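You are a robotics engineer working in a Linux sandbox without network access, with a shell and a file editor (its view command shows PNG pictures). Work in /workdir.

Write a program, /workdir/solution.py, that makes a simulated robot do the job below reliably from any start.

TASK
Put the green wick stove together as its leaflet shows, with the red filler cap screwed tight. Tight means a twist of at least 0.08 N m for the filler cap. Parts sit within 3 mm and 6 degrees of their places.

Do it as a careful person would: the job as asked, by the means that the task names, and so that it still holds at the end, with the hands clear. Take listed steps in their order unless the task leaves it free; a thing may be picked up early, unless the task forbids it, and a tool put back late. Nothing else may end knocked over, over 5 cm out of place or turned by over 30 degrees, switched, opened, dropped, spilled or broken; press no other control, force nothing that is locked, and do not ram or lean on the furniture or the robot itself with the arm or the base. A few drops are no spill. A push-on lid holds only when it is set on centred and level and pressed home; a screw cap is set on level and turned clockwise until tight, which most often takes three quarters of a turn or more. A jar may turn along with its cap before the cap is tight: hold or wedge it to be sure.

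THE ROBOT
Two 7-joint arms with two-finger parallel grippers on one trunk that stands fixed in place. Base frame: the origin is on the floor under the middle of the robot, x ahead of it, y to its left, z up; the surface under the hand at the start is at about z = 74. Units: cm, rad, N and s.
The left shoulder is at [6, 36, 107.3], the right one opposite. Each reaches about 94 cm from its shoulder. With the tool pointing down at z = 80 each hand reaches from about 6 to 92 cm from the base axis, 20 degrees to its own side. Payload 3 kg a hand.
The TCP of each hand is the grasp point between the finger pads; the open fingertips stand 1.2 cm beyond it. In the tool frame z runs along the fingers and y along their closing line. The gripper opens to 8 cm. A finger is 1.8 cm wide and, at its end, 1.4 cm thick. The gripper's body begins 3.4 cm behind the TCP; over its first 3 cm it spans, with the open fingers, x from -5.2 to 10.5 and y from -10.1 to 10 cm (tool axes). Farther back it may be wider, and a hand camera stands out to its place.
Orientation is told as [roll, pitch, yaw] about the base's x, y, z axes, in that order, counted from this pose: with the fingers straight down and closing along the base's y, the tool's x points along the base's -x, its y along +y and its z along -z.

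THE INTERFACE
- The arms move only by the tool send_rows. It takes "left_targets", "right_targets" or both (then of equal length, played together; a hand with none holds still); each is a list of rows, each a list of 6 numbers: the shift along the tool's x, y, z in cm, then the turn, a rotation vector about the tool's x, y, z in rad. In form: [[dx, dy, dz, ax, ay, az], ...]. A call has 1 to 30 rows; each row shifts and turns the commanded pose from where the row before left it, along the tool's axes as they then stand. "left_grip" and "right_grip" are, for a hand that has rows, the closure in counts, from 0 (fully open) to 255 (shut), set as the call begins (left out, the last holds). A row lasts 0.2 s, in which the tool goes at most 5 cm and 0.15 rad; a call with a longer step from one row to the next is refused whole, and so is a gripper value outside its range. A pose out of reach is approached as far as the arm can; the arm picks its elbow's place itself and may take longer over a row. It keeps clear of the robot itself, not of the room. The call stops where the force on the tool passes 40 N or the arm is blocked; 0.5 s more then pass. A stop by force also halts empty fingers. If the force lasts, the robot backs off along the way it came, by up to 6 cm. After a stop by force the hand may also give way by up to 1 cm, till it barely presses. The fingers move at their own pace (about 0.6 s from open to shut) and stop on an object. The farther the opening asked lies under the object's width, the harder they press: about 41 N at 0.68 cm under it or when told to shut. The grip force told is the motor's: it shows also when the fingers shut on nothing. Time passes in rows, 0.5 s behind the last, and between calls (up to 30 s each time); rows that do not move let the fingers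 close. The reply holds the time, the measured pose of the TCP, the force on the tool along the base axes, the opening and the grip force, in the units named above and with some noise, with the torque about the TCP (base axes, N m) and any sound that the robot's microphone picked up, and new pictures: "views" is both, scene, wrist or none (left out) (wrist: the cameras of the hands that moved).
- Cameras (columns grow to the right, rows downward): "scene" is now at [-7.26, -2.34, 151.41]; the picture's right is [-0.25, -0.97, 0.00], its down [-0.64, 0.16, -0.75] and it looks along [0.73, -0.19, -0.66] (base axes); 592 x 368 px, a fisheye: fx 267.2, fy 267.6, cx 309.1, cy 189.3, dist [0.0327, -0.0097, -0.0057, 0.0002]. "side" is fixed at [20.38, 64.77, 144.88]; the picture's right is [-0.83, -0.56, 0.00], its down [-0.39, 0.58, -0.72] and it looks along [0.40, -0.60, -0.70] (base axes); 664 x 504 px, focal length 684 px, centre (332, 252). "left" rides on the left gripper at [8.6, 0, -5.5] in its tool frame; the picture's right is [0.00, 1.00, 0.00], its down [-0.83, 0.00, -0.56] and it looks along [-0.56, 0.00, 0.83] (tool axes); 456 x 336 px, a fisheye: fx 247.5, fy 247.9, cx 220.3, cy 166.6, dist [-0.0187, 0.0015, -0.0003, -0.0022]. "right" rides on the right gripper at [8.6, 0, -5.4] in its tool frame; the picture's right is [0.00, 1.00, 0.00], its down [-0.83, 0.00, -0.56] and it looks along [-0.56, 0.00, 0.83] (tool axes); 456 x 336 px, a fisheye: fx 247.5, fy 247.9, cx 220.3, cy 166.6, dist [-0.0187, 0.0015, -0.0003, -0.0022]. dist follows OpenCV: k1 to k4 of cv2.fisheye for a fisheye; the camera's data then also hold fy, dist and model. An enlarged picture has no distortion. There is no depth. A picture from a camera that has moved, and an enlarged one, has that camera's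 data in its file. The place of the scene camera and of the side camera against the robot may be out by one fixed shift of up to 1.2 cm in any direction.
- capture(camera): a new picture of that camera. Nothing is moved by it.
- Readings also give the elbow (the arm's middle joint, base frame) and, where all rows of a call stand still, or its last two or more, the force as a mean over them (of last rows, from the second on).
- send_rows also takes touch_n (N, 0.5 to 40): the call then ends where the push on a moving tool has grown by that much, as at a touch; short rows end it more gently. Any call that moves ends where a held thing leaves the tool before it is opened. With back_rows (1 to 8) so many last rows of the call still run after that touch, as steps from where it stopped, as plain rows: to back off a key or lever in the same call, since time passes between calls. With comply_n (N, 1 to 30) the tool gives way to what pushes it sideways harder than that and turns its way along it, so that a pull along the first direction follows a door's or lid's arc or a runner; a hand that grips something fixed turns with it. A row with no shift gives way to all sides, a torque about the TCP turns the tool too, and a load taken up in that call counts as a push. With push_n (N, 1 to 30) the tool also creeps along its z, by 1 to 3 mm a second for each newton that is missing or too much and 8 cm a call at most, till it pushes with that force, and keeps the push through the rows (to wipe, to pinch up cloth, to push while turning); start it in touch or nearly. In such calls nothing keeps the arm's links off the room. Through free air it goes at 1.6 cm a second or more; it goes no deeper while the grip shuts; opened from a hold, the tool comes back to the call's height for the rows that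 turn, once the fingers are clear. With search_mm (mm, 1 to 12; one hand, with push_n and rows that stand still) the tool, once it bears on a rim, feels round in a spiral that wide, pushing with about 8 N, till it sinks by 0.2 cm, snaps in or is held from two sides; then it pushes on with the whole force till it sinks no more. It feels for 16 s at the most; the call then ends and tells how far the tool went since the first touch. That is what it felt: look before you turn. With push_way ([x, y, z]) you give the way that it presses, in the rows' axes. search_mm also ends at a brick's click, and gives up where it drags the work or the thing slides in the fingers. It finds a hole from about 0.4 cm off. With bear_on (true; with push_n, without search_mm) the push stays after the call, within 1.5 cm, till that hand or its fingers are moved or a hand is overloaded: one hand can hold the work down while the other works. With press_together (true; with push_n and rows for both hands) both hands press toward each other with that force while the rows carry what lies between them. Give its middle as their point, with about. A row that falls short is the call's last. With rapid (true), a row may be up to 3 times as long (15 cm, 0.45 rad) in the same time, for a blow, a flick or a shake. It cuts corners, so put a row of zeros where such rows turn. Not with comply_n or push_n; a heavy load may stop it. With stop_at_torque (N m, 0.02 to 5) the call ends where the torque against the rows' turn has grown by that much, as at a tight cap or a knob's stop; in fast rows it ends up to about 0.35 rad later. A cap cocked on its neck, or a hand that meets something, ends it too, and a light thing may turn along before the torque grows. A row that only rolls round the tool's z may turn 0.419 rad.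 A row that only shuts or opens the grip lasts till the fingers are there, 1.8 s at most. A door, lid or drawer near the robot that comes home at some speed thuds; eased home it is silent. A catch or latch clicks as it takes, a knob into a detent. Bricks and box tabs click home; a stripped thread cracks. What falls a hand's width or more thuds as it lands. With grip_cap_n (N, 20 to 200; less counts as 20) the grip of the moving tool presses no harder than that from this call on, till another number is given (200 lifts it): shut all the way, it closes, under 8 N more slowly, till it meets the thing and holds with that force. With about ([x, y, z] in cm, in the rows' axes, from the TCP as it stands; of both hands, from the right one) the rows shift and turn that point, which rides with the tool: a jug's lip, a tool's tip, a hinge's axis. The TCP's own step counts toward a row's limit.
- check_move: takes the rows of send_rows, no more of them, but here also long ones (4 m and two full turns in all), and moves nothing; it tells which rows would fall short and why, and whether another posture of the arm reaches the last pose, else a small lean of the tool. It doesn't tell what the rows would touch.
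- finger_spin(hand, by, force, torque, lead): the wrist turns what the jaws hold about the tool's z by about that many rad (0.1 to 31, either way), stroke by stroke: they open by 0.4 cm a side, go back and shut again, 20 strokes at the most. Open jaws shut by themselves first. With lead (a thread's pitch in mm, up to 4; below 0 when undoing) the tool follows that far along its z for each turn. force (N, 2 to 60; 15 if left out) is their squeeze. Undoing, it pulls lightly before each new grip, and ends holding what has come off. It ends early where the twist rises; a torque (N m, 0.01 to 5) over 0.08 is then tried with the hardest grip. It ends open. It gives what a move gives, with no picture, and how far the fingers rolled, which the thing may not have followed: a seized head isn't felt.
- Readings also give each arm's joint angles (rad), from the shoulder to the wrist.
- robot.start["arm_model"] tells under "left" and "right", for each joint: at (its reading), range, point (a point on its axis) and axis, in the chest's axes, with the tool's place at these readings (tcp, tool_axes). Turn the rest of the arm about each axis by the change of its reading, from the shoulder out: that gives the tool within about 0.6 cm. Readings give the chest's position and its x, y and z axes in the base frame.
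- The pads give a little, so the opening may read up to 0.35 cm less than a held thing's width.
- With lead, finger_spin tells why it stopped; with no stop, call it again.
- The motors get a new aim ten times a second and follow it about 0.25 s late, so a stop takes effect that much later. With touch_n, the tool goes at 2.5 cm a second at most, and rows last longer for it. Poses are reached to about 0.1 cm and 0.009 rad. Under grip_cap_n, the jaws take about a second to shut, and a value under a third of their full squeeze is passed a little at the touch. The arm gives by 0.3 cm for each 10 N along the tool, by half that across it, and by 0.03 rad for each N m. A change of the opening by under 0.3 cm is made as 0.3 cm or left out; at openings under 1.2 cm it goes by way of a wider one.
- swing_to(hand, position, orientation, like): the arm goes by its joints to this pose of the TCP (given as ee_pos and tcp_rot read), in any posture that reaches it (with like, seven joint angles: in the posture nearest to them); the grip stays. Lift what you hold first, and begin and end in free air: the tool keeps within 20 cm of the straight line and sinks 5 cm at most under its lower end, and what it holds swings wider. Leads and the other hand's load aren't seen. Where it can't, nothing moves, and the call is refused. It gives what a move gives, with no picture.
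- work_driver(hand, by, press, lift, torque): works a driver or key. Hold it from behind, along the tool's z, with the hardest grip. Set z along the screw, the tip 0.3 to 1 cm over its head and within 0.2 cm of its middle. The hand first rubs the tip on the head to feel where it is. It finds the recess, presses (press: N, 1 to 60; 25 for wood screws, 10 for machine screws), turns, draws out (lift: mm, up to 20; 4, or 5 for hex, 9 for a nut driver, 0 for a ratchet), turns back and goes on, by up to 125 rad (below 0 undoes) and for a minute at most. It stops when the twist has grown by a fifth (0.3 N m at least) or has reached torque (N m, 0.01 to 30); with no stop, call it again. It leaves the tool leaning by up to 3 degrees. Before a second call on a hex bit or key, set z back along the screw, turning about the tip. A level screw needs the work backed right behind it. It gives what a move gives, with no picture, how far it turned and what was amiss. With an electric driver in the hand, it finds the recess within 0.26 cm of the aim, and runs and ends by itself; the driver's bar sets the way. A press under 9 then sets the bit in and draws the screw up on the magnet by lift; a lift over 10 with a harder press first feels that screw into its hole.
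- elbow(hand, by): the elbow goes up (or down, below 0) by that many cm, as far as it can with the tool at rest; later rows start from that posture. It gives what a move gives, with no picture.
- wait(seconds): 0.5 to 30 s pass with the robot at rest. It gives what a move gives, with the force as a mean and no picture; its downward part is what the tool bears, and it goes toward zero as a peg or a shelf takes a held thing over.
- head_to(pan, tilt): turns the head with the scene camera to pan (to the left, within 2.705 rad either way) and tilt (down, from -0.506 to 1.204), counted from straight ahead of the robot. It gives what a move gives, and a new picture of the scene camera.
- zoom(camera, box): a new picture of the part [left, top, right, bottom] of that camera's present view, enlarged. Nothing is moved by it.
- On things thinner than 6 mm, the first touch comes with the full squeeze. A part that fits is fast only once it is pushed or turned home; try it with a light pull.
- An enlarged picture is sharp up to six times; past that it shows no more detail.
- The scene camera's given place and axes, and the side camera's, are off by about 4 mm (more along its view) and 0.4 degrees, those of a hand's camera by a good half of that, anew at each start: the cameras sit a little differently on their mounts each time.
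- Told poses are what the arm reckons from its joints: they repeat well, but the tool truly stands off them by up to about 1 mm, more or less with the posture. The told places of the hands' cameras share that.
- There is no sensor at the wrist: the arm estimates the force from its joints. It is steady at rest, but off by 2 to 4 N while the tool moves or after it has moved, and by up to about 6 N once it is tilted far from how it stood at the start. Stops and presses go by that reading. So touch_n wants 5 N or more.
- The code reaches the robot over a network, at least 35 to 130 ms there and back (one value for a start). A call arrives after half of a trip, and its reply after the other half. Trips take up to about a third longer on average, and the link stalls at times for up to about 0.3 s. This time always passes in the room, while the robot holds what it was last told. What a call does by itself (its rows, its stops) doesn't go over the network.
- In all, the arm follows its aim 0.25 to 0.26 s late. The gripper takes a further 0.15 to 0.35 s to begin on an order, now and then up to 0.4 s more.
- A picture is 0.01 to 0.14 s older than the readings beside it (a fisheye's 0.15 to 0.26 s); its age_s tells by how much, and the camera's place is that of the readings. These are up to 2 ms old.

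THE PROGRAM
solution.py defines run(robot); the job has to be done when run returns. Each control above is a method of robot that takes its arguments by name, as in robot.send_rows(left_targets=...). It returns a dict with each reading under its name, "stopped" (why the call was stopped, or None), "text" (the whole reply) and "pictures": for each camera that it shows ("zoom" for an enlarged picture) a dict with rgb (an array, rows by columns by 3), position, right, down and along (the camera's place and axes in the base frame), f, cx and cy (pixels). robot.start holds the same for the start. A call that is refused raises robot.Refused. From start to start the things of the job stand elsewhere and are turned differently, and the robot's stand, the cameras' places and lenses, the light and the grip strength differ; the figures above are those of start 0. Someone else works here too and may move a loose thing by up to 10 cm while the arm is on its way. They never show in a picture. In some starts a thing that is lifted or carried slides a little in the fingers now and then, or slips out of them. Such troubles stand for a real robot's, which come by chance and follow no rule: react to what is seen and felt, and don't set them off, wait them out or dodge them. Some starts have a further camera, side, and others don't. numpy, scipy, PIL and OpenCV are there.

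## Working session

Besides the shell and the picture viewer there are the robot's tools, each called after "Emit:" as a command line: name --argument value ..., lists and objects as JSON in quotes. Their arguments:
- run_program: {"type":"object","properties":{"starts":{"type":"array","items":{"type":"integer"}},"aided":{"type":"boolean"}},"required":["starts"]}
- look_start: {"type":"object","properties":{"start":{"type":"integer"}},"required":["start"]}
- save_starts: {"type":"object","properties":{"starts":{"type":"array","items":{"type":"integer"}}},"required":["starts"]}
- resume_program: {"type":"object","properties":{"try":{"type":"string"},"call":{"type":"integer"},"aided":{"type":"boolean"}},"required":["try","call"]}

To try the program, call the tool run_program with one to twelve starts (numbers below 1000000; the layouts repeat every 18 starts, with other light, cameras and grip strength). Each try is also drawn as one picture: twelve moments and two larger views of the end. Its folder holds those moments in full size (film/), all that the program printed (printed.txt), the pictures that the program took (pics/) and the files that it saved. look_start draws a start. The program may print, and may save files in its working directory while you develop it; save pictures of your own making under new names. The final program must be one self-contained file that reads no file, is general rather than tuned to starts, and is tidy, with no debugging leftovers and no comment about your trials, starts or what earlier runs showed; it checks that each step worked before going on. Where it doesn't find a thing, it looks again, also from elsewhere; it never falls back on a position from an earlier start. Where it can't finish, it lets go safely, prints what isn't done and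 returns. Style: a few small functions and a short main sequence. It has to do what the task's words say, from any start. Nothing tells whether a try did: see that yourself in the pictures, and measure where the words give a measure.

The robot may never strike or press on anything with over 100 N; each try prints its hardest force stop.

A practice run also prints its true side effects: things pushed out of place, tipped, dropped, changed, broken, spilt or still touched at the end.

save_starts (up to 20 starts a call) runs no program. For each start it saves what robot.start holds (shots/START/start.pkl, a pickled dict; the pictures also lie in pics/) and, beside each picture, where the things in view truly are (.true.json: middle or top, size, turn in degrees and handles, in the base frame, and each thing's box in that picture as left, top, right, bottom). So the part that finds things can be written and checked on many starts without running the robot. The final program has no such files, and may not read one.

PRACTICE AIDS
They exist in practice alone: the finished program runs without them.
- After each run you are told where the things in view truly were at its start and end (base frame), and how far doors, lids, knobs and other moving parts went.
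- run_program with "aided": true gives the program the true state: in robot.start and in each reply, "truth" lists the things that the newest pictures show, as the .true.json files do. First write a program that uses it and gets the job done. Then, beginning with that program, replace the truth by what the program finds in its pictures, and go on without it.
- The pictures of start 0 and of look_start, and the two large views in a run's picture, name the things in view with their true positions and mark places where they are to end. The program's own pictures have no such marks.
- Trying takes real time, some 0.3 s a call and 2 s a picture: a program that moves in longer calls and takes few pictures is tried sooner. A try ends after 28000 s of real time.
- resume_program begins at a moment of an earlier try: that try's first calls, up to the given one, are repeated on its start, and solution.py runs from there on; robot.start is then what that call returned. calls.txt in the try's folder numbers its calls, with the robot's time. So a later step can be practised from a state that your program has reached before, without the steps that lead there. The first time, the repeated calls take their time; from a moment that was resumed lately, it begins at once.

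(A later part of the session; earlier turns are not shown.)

Emit:
run_program --starts '[4,5,6,7,8,10]' --aided true

```text
start 4: the program ran to its end; ended at 1089 s after 691 calls; force stops 0; side effects: none; picture: runs/018_start4/film.png
truly, at the start (base frame, cm): stove base middle [41.6, -5.0, 79.3], turned -88.0 degrees; burner ring middle [36.7, 11.4, 76.1], turned -88.0 degrees; inner chimney middle [47.9, -45.7, 79.1], turned 178.0 degrees; outer chimney middle [47.2, -25.2, 79.5], turned 167.0 degrees; heat shield middle [46.9, -35.8, 80.1], turned -88.0 degrees; stove leg middle [34.3, -31.2, 82.5], turned -88.0 degrees; stove leg middle [34.4, -37.0, 82.5], turned -88.0 degrees; stove leg middle [34.6, -42.8, 82.5], turned -88.0 degrees; pan support middle [40.3, 31.3, 76.1], turned -23.0 degrees; filler cap middle [49.6, 16.8, 75.7], turned -97.0 degrees; stove leaflet middle [78.1, 2.4, 87.3], turned -110.0 degrees; stove parts board middle [41.6, -5.0, 75.8], turned -88.0 degrees; sieve disc middle [59.5, -58.5, 75.0], turned -90.0 degrees; pulp bag middle [73.5, -58.5, 77.2], turned -90.0 degrees
truly, at the end (base frame, cm): stove base middle [41.5, -4.9, 79.3], turned -88.0 degrees; burner ring middle [41.5, -4.9, 83.3], turned -101.0 degrees; inner chimney middle [41.5, -5.0, 86.7], turned -163.0 degrees; outer chimney middle [41.5, -4.9, 87.1], turned -19.0 degrees; heat shield middle [41.5, -4.8, 87.7], turned -18.0 degrees; stove leg middle [49.5, -4.7, 87.5], turned -95.0 degrees; stove leg middle [37.1, 1.9, 87.5], turned -65.0 degrees; stove leg middle [34.6, -42.8, 82.5], turned -88.0 degrees; pan support middle [40.3, 31.3, 76.1], turned -23.0 degrees; filler cap middle [34.1, -5.2, 80.8], turned -100.0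 degrees
Trouble: the filler cap is no longer where it was.
Trouble: there is no way to take the second leg.
Trouble: there is no way to take the second leg.
Trouble: there is no way to take the second leg.
Trouble: there is no way to take the second leg.
Trouble: there is no way to take the second leg.
Trouble: there is no way to take the second leg.
Trouble: there is no way to take the second leg.
Trouble: there is no way to take the second leg.
Trouble: there is no way to take the second leg.
Trouble: there is no way to take the second leg.
Trouble: there is no way to take the second leg.
Trouble: there is no way to take the second leg.
Trouble: there is no way to take the second leg.
Not done: second leg, third leg, pan support

start 5: the program ran to its end; ended at 918 s after 577 calls; force stops 0; side effects: none; picture: runs/018_start5/film.png
truly, at the start (base frame, cm): stove base middle [77.6, 1.3, 79.3], turned -92.0 degrees; burner ring middle [73.6, 17.9, 76.1], turned -92.0 degrees; inner chimney middle [71.0, -16.2, 79.1], turned -148.0 degrees; outer chimney middle [82.3, -17.4, 79.5], turned -134.0 degrees; heat shield middle [85.0, -31.4, 80.1], turned 134.0 degrees; stove leg middle [68.8, -24.5, 82.5], turned -92.0 degrees; stove leg middle [68.7, -30.3, 82.5], turned -92.0 degrees; stove leg middle [68.5, -36.1, 82.5], turned -92.0 degrees; pan support middle [75.2, 40.1, 76.1], turned -65.0 degrees; filler cap middle [91.2, 17.8, 75.4], turned -31.0 degrees
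truly, at the end (base frame, cm): stove base middle [77.6, 1.3, 79.3], turned -92.0 degrees; burner ring middle [77.7, 1.3, 83.3], turned -80.0 degrees; inner chimney middle [77.6, 1.3, 86.7], turned -71.0 degrees; outer chimney middle [77.7, 1.3, 87.1], turned -63.0 degrees; heat shield middle [77.6, 1.3, 87.7], turned 111.0 degrees; stove leg middle [85.5, 1.1, 87.5], turned 56.0 degrees; stove leg middle [73.8, 8.3, 87.5], turned 19.0 degrees; stove leg middle [73.4, -5.5, 87.5], turned -76.0 degrees; pan support middle [77.2, 2.1, 95.1], turned 28.0 degrees; filler cap middle [70.2, 1.5, 80.8], turned 1.0 degrees
Trouble: the right hand did not get there: stopped in row 5 (right hand): the held thing left the tool; the commanded pose is now the measured one.
The stove is assembled.

start 6: the program ran to its end; ended at 997 s after 640 calls; force stops 0; side effects: none; picture: runs/018_start6/film.png
truly, at the start (base frame, cm): stove base middle [62.6, -1.3, 79.3], turned -91.0 degrees; burner ring middle [52.4, 18.0, 76.1], turned 82.0 degrees; inner chimney middle [65.6, -19.7, 79.1], turned 78.0 degrees; outer chimney middle [81.2, -19.4, 76.9], turned -80.0 degrees; heat shield middle [73.1, -34.1, 80.1], turned -57.0 degrees; stove leg middle [54.4, -27.2, 82.5], turned -91.0 degrees; stove leg middle [54.3, -33.0, 82.5], turned -91.0 degrees; stove leg middle [54.3, -38.8, 82.5], turned -91.0 degrees; pan support middle [58.3, 38.1, 76.1], turned 49.0 degrees; filler cap middle [74.1, 15.5, 75.7], turned 67.0 degrees; stove parts board middle [62.6, -1.3, 75.8], turned -91.0 degrees; stove leaflet middle [97.5, 10.4, 87.3], turned -76.0 degrees
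truly, at the end (base frame, cm): stove base middle [62.6, -1.3, 79.3], turned -91.0 degrees; burner ring middle [62.6, -1.4, 83.3], turned 69.0 degrees; inner chimney middle [62.7, -1.4, 86.7], turned 176.0 degrees; outer chimney middle [62.6, -1.4, 87.1], turned -130.0 degrees; heat shield middle [62.7, -1.3, 87.7], turned -35.0 degrees; stove leg middle [70.6, -1.4, 87.5], turned 141.0 degrees; stove leg middle [58.6, 5.7, 87.5], turned -74.0 degrees; stove leg middle [58.5, -8.2, 87.5], turned -69.0 degrees; pan support middle [62.1, -0.5, 95.1], turned 30.0 degrees; filler cap middle [55.2, -1.2, 80.8], turned 128.0 degrees
The stove is assembled.

start 7: the program ran to its end; ended at 1009 s after 658 calls; force stops 0; side effects: none; picture: runs/018_start7/film.png
truly, at the start (base frame, cm): stove base middle [46.5, -9.2, 79.3], turned -91.0 degrees; burner ring middle [42.3, 7.4, 76.1], turned -91.0 degrees; inner chimney middle [30.3, -54.9, 76.0], turned 132.0 degrees; outer chimney middle [53.5, -29.9, 79.5], turned 81.0 degrees; heat shield middle [46.2, -41.0, 80.1], turned -17.0 degrees; stove leg middle [38.0, -35.0, 82.5], turned -91.0 degrees; stove leg middle [37.9, -40.8, 82.5], turned -91.0 degrees; stove leg middle [37.8, -46.6, 82.5], turned -91.0 degrees; pan support middle [41.9, 23.9, 76.1], turned -80.0 degrees; filler cap middle [52.3, 5.9, 75.7], turned 31.0 degrees; stove parts board middle [46.5, -9.2, 75.8], turned -91.0 degrees; stove leaflet middle [74.2, 10.6, 87.3], turned -87.0 degrees; sieve disc middle [59.5, -63.5, 75.0], turned -90.0 degrees
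truly, at the end (base frame, cm): stove base middle [46.4, -9.2, 79.3], turned -92.0 degrees; burner ring middle [46.4, -9.1, 83.3], turned -108.0 degrees; inner chimney middle [46.4, -9.2, 86.7], turned 28.0 degrees; outer chimney middle [46.5, -9.1, 87.1], turned -45.0 degrees; heat shield middle [46.3, -9.0, 87.7], turned 23.0 degrees; stove leg middle [54.3, -9.4, 87.5], turned 142.0 degrees; stove leg middle [42.5, -2.1, 87.5], turned 176.0 degrees; stove leg middle [42.1, -16.0, 87.5], turned -66.0 degrees; pan support middle [47.1, -9.2, 95.1], turned -92.0 degrees; filler cap middle [39.0, -9.0, 80.8], turned 134.0 degrees
The stove is assembled.

start 8: the program ran to its end; ended at 1023 s after 664 calls; force stops 0; side effects: none; picture: runs/018_start8/film.png
truly, at the start (base frame, cm): stove base middle [51.4, -1.0, 79.3], turned -89.0 degrees; burner ring middle [46.7, 15.5, 76.1], turned -89.0 degrees; inner chimney middle [34.2, -32.3, 75.9], turned -95.0 degrees; outer chimney middle [65.9, -20.5, 79.1], turned 159.0 degrees; heat shield middle [53.1, -35.9, 80.1], turned -79.0 degrees; stove leg middle [43.7, -27.1, 82.5], turned -89.0 degrees; stove leg middle [43.7, -32.9, 82.5], turned -89.0 degrees; stove leg middle [43.8, -38.7, 82.5], turned -89.0 degrees; pan support middle [54.1, 35.4, 76.1], turned -100.0 degrees; filler cap middle [62.7, 15.3, 75.7], turned 14.0 degrees; stove parts board middle [51.4, -1.0, 75.8], turned -89.0 degrees; sieve disc middle [64.5, -53.5, 75.0], turned -90.0 degrees; stove leaflet middle [83.5, 14.5, 87.3], turned -83.0 degrees; pulp bag middle [78.5, -53.5, 77.2], turned -90.0 degrees; drip pan middle [66.9, -68.5, 75.0], turned -90.0 degrees
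truly, at the end (base frame, cm): stove base middle [51.4, -1.0, 79.3], turned -90.0 degrees; burner ring middle [51.3, -1.0, 83.3], turned -79.0 degrees; inner chimney middle [51.4, -1.0, 86.7], turned -15.0 degrees; outer chimney middle [51.4, -1.0, 87.1], turned -124.0 degrees; heat shield middle [51.4, -0.9, 87.7], turned -52.0 degrees; stove leg middle [59.3, -0.9, 87.5], turned 145.0 degrees; stove leg middle [47.2, 6.0, 87.5], turned -69.0 degrees; stove leg middle [47.3, -7.9, 87.5], turned -74.0 degrees; pan support middle [52.2, -0.9, 95.1], turned -89.0 degrees; filler cap middle [44.0, -1.0, 80.8], turned 108.0 degrees
Trouble: the heat shield is no longer where it was.
The stove is assembled.

start 10: the program ran to its end; ended at 948 s after 626 calls; force stops 0; side effects: none; picture: runs/018_start10/film.png
truly, at the start (base frame, cm): stove base middle [56.5, -4.5, 79.3], turned -90.0 degrees; burner ring middle [52.0, 12.0, 76.1], turned -90.0 degrees; inner chimney middle [38.2, -22.7, 76.0], turned 85.0 degrees; outer chimney middle [55.8, -54.0, 76.8], turned -178.0 degrees; heat shield middle [65.3, -28.8, 80.1], turned 127.0 degrees; stove leg middle [48.5, -30.5, 82.5], turned -90.0 degrees; stove leg middle [48.5, -36.3, 82.5], turned -90.0 degrees; stove leg middle [48.5, -42.1, 82.5], turned -90.0 degrees; pan support middle [55.7, 32.4, 76.1], turned 14.0 degrees; filler cap middle [69.4, 14.6, 75.5], turned -124.0 degrees; stove parts board middle [56.5, -4.5, 75.8], turned -90.0 degrees; stove leaflet middle [87.4, 12.5, 87.3], turned -101.0 degrees; sieve disc middle [69.5, -58.5, 75.0], turned -90.0 degrees
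truly, at the end (base frame, cm): stove base middle [56.5, -4.5, 79.3], turned -90.0 degrees; burner ring middle [56.5, -4.5, 83.3], turned -72.0 degrees; inner chimney middle [56.4, -4.4, 86.7], turned -154.0 degrees; outer chimney middle [56.5, -4.4, 87.1], turned 25.0 degrees; heat shield middle [56.5, -4.4, 87.7], turned 153.0 degrees; stove leg middle [64.4, -4.4, 87.5], turned 29.0 degrees; stove leg middle [52.4, 2.5, 87.5], turned 174.0 degrees; stove leg middle [52.4, -11.4, 87.5], turned -70.0 degrees; pan support middle [56.0, -3.7, 95.1], turned 30.0 degrees; filler cap middle [49.1, -4.4, 80.8], turned 126.0 degrees
The stove is assembled.
```

```bash
cd /workdir; ls; wc -l src/*.py; cat runs/018_start4/log.txt | tail -150
```

```text
__pycache__
dev.py
ed.py
geo.py
mk.sh
mont.py
off.py
ov.py
pics
rp.py
runs
shots
sim.py
sm.py
solution.py
src
src_017
start0
t1.py
t10.py
t11.py
t12.py
t13.py
t14.py
t15.py
t16.py
t2.py
t3.py
t4.py
t5.py
t6.py
t7.py
t8.py
t9.py
tl.py
vw.py
  303 src/a_geometry.py
  215 src/b_vision.py
  147 src/c_robot.py
  187 src/d_bench.py
  183 src/e_find.py
  302 src/f_work.py
   86 src/z_dev.py
 1423 total
[316 503s] examine foot in tool [ 0.22  4.46 11.2 ] axis [ 0.01  0.03 -1.  ] opening 0.2
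[318 504s]   #66 track_base stove base 0.87 [41.52 -5.01 79.29] tilt 0.1 err [ 0.02 -0.11 -0.01] true tilt 0
[324 516s]   #67 examine heat shield 0.86 [41.56 -5.1  89.89] tilt 0.1 err [ 0.06 -0.2  -0.01] true tilt 0
[324 516s] examine foot in tool [ 0.21  4.46 11.17] axis [ 0.01  0.03 -1.  ] opening 0.2
[326 518s]   #68 track_base stove base 0.84 [41.49 -5.03 79.29] tilt 0.1 err [-0.01 -0.13 -0.01] true tilt 0
[329 523s]    stop send_rows stopped in row 10 (right hand): TOUCH [[-0.9, 1.8, -1.1]]
[331 524s]   #69 examine heat shield 0.85 [41.55 -5.01 87.77] tilt 0.2 err [ 0.15 -0.21 -0.03] true tilt 1
[331 524s] examine foot in tool [ 0.29  4.44 11.18] axis [ 0.    0.03 -1.  ] opening 0.2
[334 528s] let_go
[347 547s]   #70 track_base stove base 0.73 [41.58 -4.95 79.29] tilt 0.1 err [ 0.08 -0.05 -0.01] true tilt 0
[347 547s]   #71 inspect heat shield 0.79 [41.52 -4.77 87.75] tilt 0.3 err [0.02 0.03 0.05] true tilt 0
[347 547s] is_seated heat shield True [-0.08  0.18  7.66]
[358 566s]   #72 inspect stove leg 0.85 [ 34.29 -31.24  82.48] tilt 0.1 err [-0.01 -0.04 -0.02] true tilt 0
[358 566s] is_seated first leg False [ -8.18 -26.04   0.02]
[359 566s] plan first leg right final grip [ 0.   0.  12.4] 12.0 pick [ 34.28 -31.23  87.28] lean 12 heading 55 wound 0.0 place [49.58 -4.69 92.29] lean 12 heading 47 wound -0.6
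[364 573s]   #73 confirm stove leg 0.82 [ 34.26 -31.23  82.57] tilt 0.1 err [-0.04 -0.03  0.07] true tilt 0
[368 579s]   #74 confirm stove leg 0.81 [ 34.27 -31.24  82.55] tilt 0.2 err [-0.03 -0.04  0.05] true tilt 0
[372 583s]   #75 examine stove leg 0.81 [ 34.23 -31.25  87.02] tilt 0.2 err [ 0.03 -0.05  0.02] true tilt 0
[372 583s] examine foot in tool [-2.6  -0.01 12.11] axis [ 0.21 -0.   -0.98] opening 1.2
[377 593s]   #76 examine stove leg 0.78 [49.59 -4.64 92.83] tilt 0.2 err [-0.01 -0.04  0.03] true tilt 0
[377 593s] examine foot in tool [-2.61 -0.   12.09] axis [ 0.21 -0.   -0.98] opening 1.2
[379 595s]   #77 track_base stove base 0.83 [41.5  -5.02 79.29] tilt 0.1 err [ 0.   -0.12 -0.01] true tilt 0
[382 601s]    stop send_rows stopped in row 18 (right hand): TOUCH [[0.5, 1.0, 0.4]]
[384 602s]   #78 examine stove leg 0.79 [49.47 -4.82 87.53] tilt 0.5 err [-0.03 -0.12  0.03] true tilt 0
[384 602s] examine foot in tool [-2.55 -0.05 12.14] axis [ 0.2   0.   -0.98] opening 1.2
[387 608s] let_go
[400 627s]   #79 track_base stove base 0.79 [41.56 -4.95 79.29] tilt 0.1 err [ 0.06 -0.05 -0.01] true tilt 0
[400 627s]   #80 inspect stove leg 0.81 [49.58 -4.71 87.61] tilt 0.1 err [ 0.08 -0.01  0.11] true tilt 0
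[400 627s] is_seated first leg True [ 8.03 -0.02  5.13]
[410 644s]   #81 inspect stove leg 0.81 [ 34.41 -37.04  82.56] tilt 0.0 err [ 0.01 -0.04  0.06] true tilt 0
[410 644s] is_seated second leg False [ -8.14 -31.86   0.12]
[411 644s] plan second leg right final grip [ 0.   0.  12.4] 12.0 pick [ 34.41 -37.05  87.36] lean 12 heading 54 wound 0.2 place [37.35  1.83 92.3 ] lean 12 heading 77 wound -0.3
[416 650s]   #82 confirm stove leg 0.80 [ 34.41 -37.07  82.55] tilt 0.1 err [ 0.01 -0.07  0.05] true tilt 0
[420 656s]   #83 confirm stove leg 0.82 [ 34.4  -37.05  82.54] tilt 0.1 err [-0.   -0.05  0.04] true tilt 0
[424 660s]   #84 examine stove leg 0.81 [ 34.38 -37.02  87.  ] tilt 0.2 err [-0.02 -0.12  0.  ] true tilt 0
[424 660s] examine foot in tool [-2.52 -0.03 12.21] axis [ 0.2   0.   -0.98] opening 1.2
[429 669s]   #85 examine stove leg 0.78 [37.35  1.82 92.78] tilt 0.4 err [-0.05 -0.08  0.08] true tilt 0
[429 669s] examine foot in tool [-2.52  0.04 12.21] axis [ 0.2   0.   -0.98] opening 1.18
[431 670s]   #86 track_base stove base 0.82 [41.5  -5.02 79.29] tilt 0.1 err [-0.   -0.12 -0.01] true tilt 0
[434 677s]    stop send_rows stopped in row 18 (right hand): TOUCH [[-0.1, 2.3, 1.1]]
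[436 678s]   #87 examine stove leg 0.82 [37.31  1.83 87.56] tilt 0.4 err [-0.09 -0.07  0.06] true tilt 0
[436 678s] examine foot in tool [-2.52  0.02 12.18] axis [ 0.2   0.   -0.98] opening 1.18
[439 683s] let_go
[452 703s]   #88 track_base stove base 0.65 [41.47 -5.04 79.29] tilt 0.1 err [-0.03 -0.14 -0.01] true tilt 0
[452 703s]   #89 inspect stove leg 0.62 [37.22  1.93 87.6 ] tilt 2.6 err [0.12 0.03 0.1 ] true tilt 2
[452 703s]   #90 inspect stove leg 0.54 [36.86  1.94 87.61] tilt 0.4 err [-0.24  0.04  0.11] true tilt 2
[452 703s]   #91 inspect stove leg 0.34 [34.04  0.79 76.66] tilt 94.6 err [ -3.06  -1.11 -10.84] true tilt 2
[456 707s]   #92 spot stove leg 0.58 [21.02 -9.35 74.76] tilt 86.4 err [-16.08 -11.25 -12.74] true tilt 2
[467 726s]   #93 inspect stove leg 0.21 [22.92 -8.93 73.96] tilt 86.1 err [-14.18 -10.83 -13.54] true tilt 2
[467 726s]   #94 inspect stove leg 0.32 [ 24.07 -11.83  75.34] tilt 78.6 err [-13.03 -13.73 -12.16] true tilt 2
[467 726s]   #95 inspect stove leg 0.24 [17.44 -7.74 74.25] tilt 84.4 err [-19.66  -9.64 -13.25] true tilt 2
[471 730s]   #96 spot stove leg 0.74 [41.79  9.71 75.78] tilt 97.5 err [  4.69   7.81 -11.72] true tilt 2
[482 750s]   #97 inspect stove leg 0.02 [41.18 10.03 75.55] tilt 97.2 err [  4.08   8.13 -11.95] true tilt 2
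[482 750s]   #98 inspect stove leg 0.16 [43.82 12.58 74.12] tilt 113.0 err [  6.72  10.68 -13.38] true tilt 2
[482 750s]   #99 inspect stove leg 0.16 [43.79 11.27 74.13] tilt 116.9 err [  6.69   9.37 -13.37] true tilt 2
[492 761s]   #100 spot stove leaflet 0.66 [78.61  1.77 87.25] tilt 0.1
[492 761s]   #101 spot stove leg 0.01 [ 33.47 -37.81  82.45] tilt 1.3 err [-1.13  4.99 -0.05] true tilt 0
[492 761s]   #102 spot stove leg 0.60 [ 34.85 -42.92  82.47] tilt 0.7 err [ 0.25 -0.12 -0.03] true tilt 0
[492 761s]   #103 spot pan support 0.78 [39.94 30.49 76.07] tilt 0.3 err [-0.    0.01 -0.03] true tilt 0
[492 761s] survey
[496 770s]   #104 spot stove leg 0.45 [ 42.68 -37.13  75.25] tilt 89.3 err [ 8.08  5.67 -7.25] true tilt 0
[500 774s]   #105 spot stove leg 0.32 [ 41.2  -48.73  74.98] tilt 84.4 err [ 6.6  -5.93 -7.52] true tilt 0
[504 780s]   #106 spot stove leg 0.41 [ 17.9  -35.89  74.8 ] tilt 93.7 err [-16.7    6.91  -7.7 ] true tilt 0
[508 785s]   #107 spot stove leg 0.45 [ 70.46 -13.39  74.86] tilt 77.4 err [ 20.96  -8.69 -12.64] true tilt 0
[515 794s]   #108 spot stove leg 0.56 [17.41  1.   75.18] tilt 97.1 err [-19.69  -0.9  -12.32] true tilt 2
[523 804s]   #109 inspect stove leg 0.32 [18.22 -0.81 75.87] tilt 89.9 err [-18.88  -2.71 -11.63] true tilt 2
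[523 804s]   #110 inspect stove leg 0.38 [18.14 -0.76 77.19] tilt 85.9 err [-18.96  -2.66 -10.31] true tilt 2
[523 804s]   #111 inspect stove leg 0.36 [16.88 -0.93 74.12] tilt 90.2 err [-20.22  -2.83 -13.38] true tilt 2
[527 810s]   #112 spot stove leg 0.54 [66.84 -1.47 74.5 ] tilt 73.2 err [ 17.34   3.23 -13.  ] true tilt 0
[535 822s]   #113 inspect stove leg 0.23 [66.77 -1.79 74.71] tilt 72.4 err [ 17.27   2.91 -12.79] true tilt 0
[535 822s]   #114 inspect stove leg 0.53 [67.32 -1.86 73.91] tilt 91.9 err [ 17.82   2.84 -13.59] true tilt 0
[535 822s]   #115 inspect stove leg 0.74 [67.42 -1.83 75.22] tilt 91.8 err [ 17.92   2.87 -12.28] true tilt 0
[544 834s]   #116 inspect stove leg 0.77 [67.43 -1.82 75.25] tilt 90.5 err [ 17.93   2.88 -12.25] true tilt 0
[544 834s]   #117 inspect stove leg 0.73 [67.36 -1.71 74.47] tilt 97.3 err [ 17.86   2.99 -13.03] true tilt 0
[544 834s]   #118 inspect stove leg 0.73 [67.45 -1.68 75.05] tilt 93.0 err [ 17.95   3.02 -12.45] true tilt 0
[544 834s] is_seated second leg False [28.71  9.93  0.42]
[544 834s] TROUBLE there is no way to take the second leg
[547 843s] recover
[556 854s]   #119 inspect stove leg 0.62 [67.43 -1.73 75.34] tilt 89.2 err [ 17.93   2.97 -12.16] true tilt 0
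[556 854s]   #120 inspect stove leg 0.55 [67.41  1.08 74.81] tilt 98.9 err [ 17.91   5.78 -12.69] true tilt 0
[556 854s]   #121 inspect stove leg 0.53 [65.77 -3.98 74.79] tilt 101.1 err [ 16.27   0.72 -12.71] true tilt 0
[556 854s] is_seated second leg False [28.73 10.    0.34]
[556 854s] TROUBLE there is no way to take the second leg
[559 862s] recover
[568 875s]   #122 inspect stove leg 0.75 [67.4  -1.88 75.28] tilt 90.0 err [ 17.9    2.82 -12.22] true tilt 0
[568 875s]   #123 inspect stove leg 0.79 [67.4  -1.8  75.11] tilt 89.9 err [ 17.9    2.9  -12.39] true tilt 0
[568 875s]   #124 inspect stove leg 0.61 [67.22 -1.68 74.63] tilt 97.0 err [ 17.72   3.02 -12.87] true tilt 0
[568 875s] is_seated second leg False [28.61  9.97  0.2 ]
[568 875s] TROUBLE there is no way to take the second leg
[571 883s] recover
[581 895s]   #125 inspect stove leg 0.62 [67.33 -1.86 75.37] tilt 90.0 err [ 17.83   2.84 -12.13] true tilt 0
[581 895s]   #126 inspect stove leg 0.58 [67.85 -1.73 74.46] tilt 106.5 err [ 18.35   2.97 -13.04] true tilt 0
[581 895s]   #127 inspect stove leg 0.45 [66.87 -4.48 73.5 ] tilt 78.2 err [ 17.37   0.22 -14.  ] true tilt 0
[581 895s] is_seated second leg False [28.54  9.92  0.48]
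[581 895s] TROUBLE there is no way to take the second leg
[584 904s] recover
[593 916s]   #128 inspect stove leg 0.77 [67.41 -1.82 75.18] tilt 90.3 err [ 17.91   2.88 -12.32] true tilt 0
[593 916s]   #129 inspect stove leg 0.62 [67.42 -1.76 75.53] tilt 97.3 err [ 17.92   2.94 -11.97] true tilt 0
[593 916s]   #130 inspect stove leg 0.57 [67.23 -1.75 74.62] tilt 95.1 err [ 17.73   2.95 -12.88] true tilt 0
[593 916s] is_seated second leg False [28.68  9.93  0.32]
[593 916s] TROUBLE there is no way to take the second leg
[596 925s] recover
[606 937s]   #131 inspect stove leg 0.65 [67.37 -1.84 75.34] tilt 89.0 err [ 17.87   2.86 -12.16] true tilt 0
[606 937s]   #132 inspect stove leg 0.62 [68.2  -1.76 74.14] tilt 100.9 err [ 18.7    2.94 -13.36] true tilt 0
[606 937s]   #133 inspect stove leg 0.55 [67.26 -1.85 75.48] tilt 91.5 err [ 17.76   2.85 -12.02] true tilt 0
[606 937s] is_seated second leg False [28.69  9.89  0.31]
[606 937s] TROUBLE there is no way to take the second leg
[609 945s] recover
[618 956s]   #134 inspect stove leg 0.73 [67.42 -1.85 75.23] tilt 89.3 err [ 17.92   2.85 -12.27] true tilt 0
[618 956s]   #135 inspect stove leg 0.71 [67.41 -1.94 73.6 ] tilt 90.2 err [ 17.91   2.76 -13.9 ] true tilt 0
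[618 956s]   #136 inspect stove leg 0.58 [67.28 -1.74 74.75] tilt 94.7 err [ 17.78   2.96 -12.75] true tilt 0
[618 956s] is_seated second leg False [28.68  9.9   0.24]
[618 956s] TROUBLE there is no way to take the second leg
[621 964s] recover
[630 975s]   #137 inspect stove leg 0.62 [67.38 -1.84 75.37] tilt 89.2 err [ 17.88   2.86 -12.13] true tilt 0
[630 975s]   #138 inspect stove leg 0.69 [67.52 -1.75 75.25] tilt 91.1 err [ 18.02   2.95 -12.25] true tilt 0
[630 975s]   #139 inspect stove leg 0.57 [67.33 -1.74 75.48] tilt 91.5 err [ 17.83   2.96 -12.02] true tilt 0
[630 975s] is_seated second leg False [28.62 10.06  0.49]
[630 975s] TROUBLE there is no way to take the second leg
[633 983s] recover
[642 994s]   #140 inspect stove leg 0.84 [67.49 -1.77 75.24] tilt 90.2 err [ 17.99   2.93 -12.26] true tilt 0
[642 994s]   #141 inspect stove leg 0.76 [67.43 -1.76 75.08] tilt 88.5 err [ 17.93   2.94 -12.42] true tilt 0
[642 994s]   #142 inspect stove leg 0.54 [67.3  -1.6  74.59] tilt 92.7 err [ 17.8    3.1  -12.91] true tilt 0
[642 994s] is_seated second leg False [28.69 10.01  0.37]
[642 994s] TROUBLE there is no way to take the second leg
[645 1003s] recover
[652 1012s]   #143 inspect stove leg 0.73 [67.41 -1.87 75.41] tilt 91.7 err [ 17.91   2.83 -12.09] true tilt 0
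[652 1012s]   #144 inspect stove leg 0.44 [65.35 -5.89 74.9 ] tilt 87.6 err [ 15.85  -1.19 -12.6 ] true tilt 0
[652 1012s]   #145 inspect stove leg 0.75 [67.82 -1.82 74.6 ] tilt 92.3 err [ 18.32   2.88 -12.9 ] true tilt 0
[652 1012s] is_seated second leg False [28.88  9.98 -0.  ]
[652 1012s] TROUBLE there is no way to take the second leg
[655 1020s] recover
[664 1033s]   #146 inspect stove leg 0.84 [67.51 -1.73 74.9 ] tilt 90.6 err [ 18.01   2.97 -12.6 ] true tilt 0
[664 1033s]   #147 inspect stove leg 0.75 [67.36 -1.86 72.9 ] tilt 89.8 err [ 17.86   2.84 -14.6 ] true tilt 0
[664 1033s]   #148 inspect stove leg 0.63 [67.28 -1.88 75.48] tilt 89.3 err [ 17.78   2.82 -12.02] true tilt 0
[664 1033s] is_seated second leg False [28.7  10.05  0.09]
[664 1033s] TROUBLE there is no way to take the second leg
[667 1041s] recover
[676 1052s]   #149 inspect stove leg 0.75 [67.56 -1.68 75.24] tilt 90.2 err [ 18.06   3.02 -12.26] true tilt 0
[676 1052s]   #150 inspect stove leg 0.75 [67.56 -1.7  75.23] tilt 90.4 err [ 18.06   3.   -12.27] true tilt 0
[676 1052s]   #151 inspect stove leg 0.61 [67.33 -1.85 75.42] tilt 91.6 err [ 17.83   2.85 -12.08] true tilt 0
[676 1052s] is_seated second leg False [28.75 10.09  0.37]
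[676 1052s] TROUBLE there is no way to take the second leg
[679 1061s] recover
[688 1072s]   #152 inspect stove leg 0.82 [67.53 -1.74 75.18] tilt 90.1 err [ 18.03   2.96 -12.32] true tilt 0
[688 1072s]   #153 inspect stove leg 0.82 [67.49 -1.83 74.8 ] tilt 93.6 err [ 17.99   2.87 -12.7 ] true tilt 0
[688 1072s]   #154 inspect stove leg 0.81 [67.49 -1.83 74.81] tilt 93.6 err [ 17.99   2.87 -12.69] true tilt 0
[688 1072s] is_seated second leg False [28.69  9.93  0.38]
[688 1072s] TROUBLE there is no way to take the second leg
[691 1089s] END ['filler cap', 'burner ring', 'inner chimney', 'outer chimney', 'heat shield', 'first leg'] 137cpu
```

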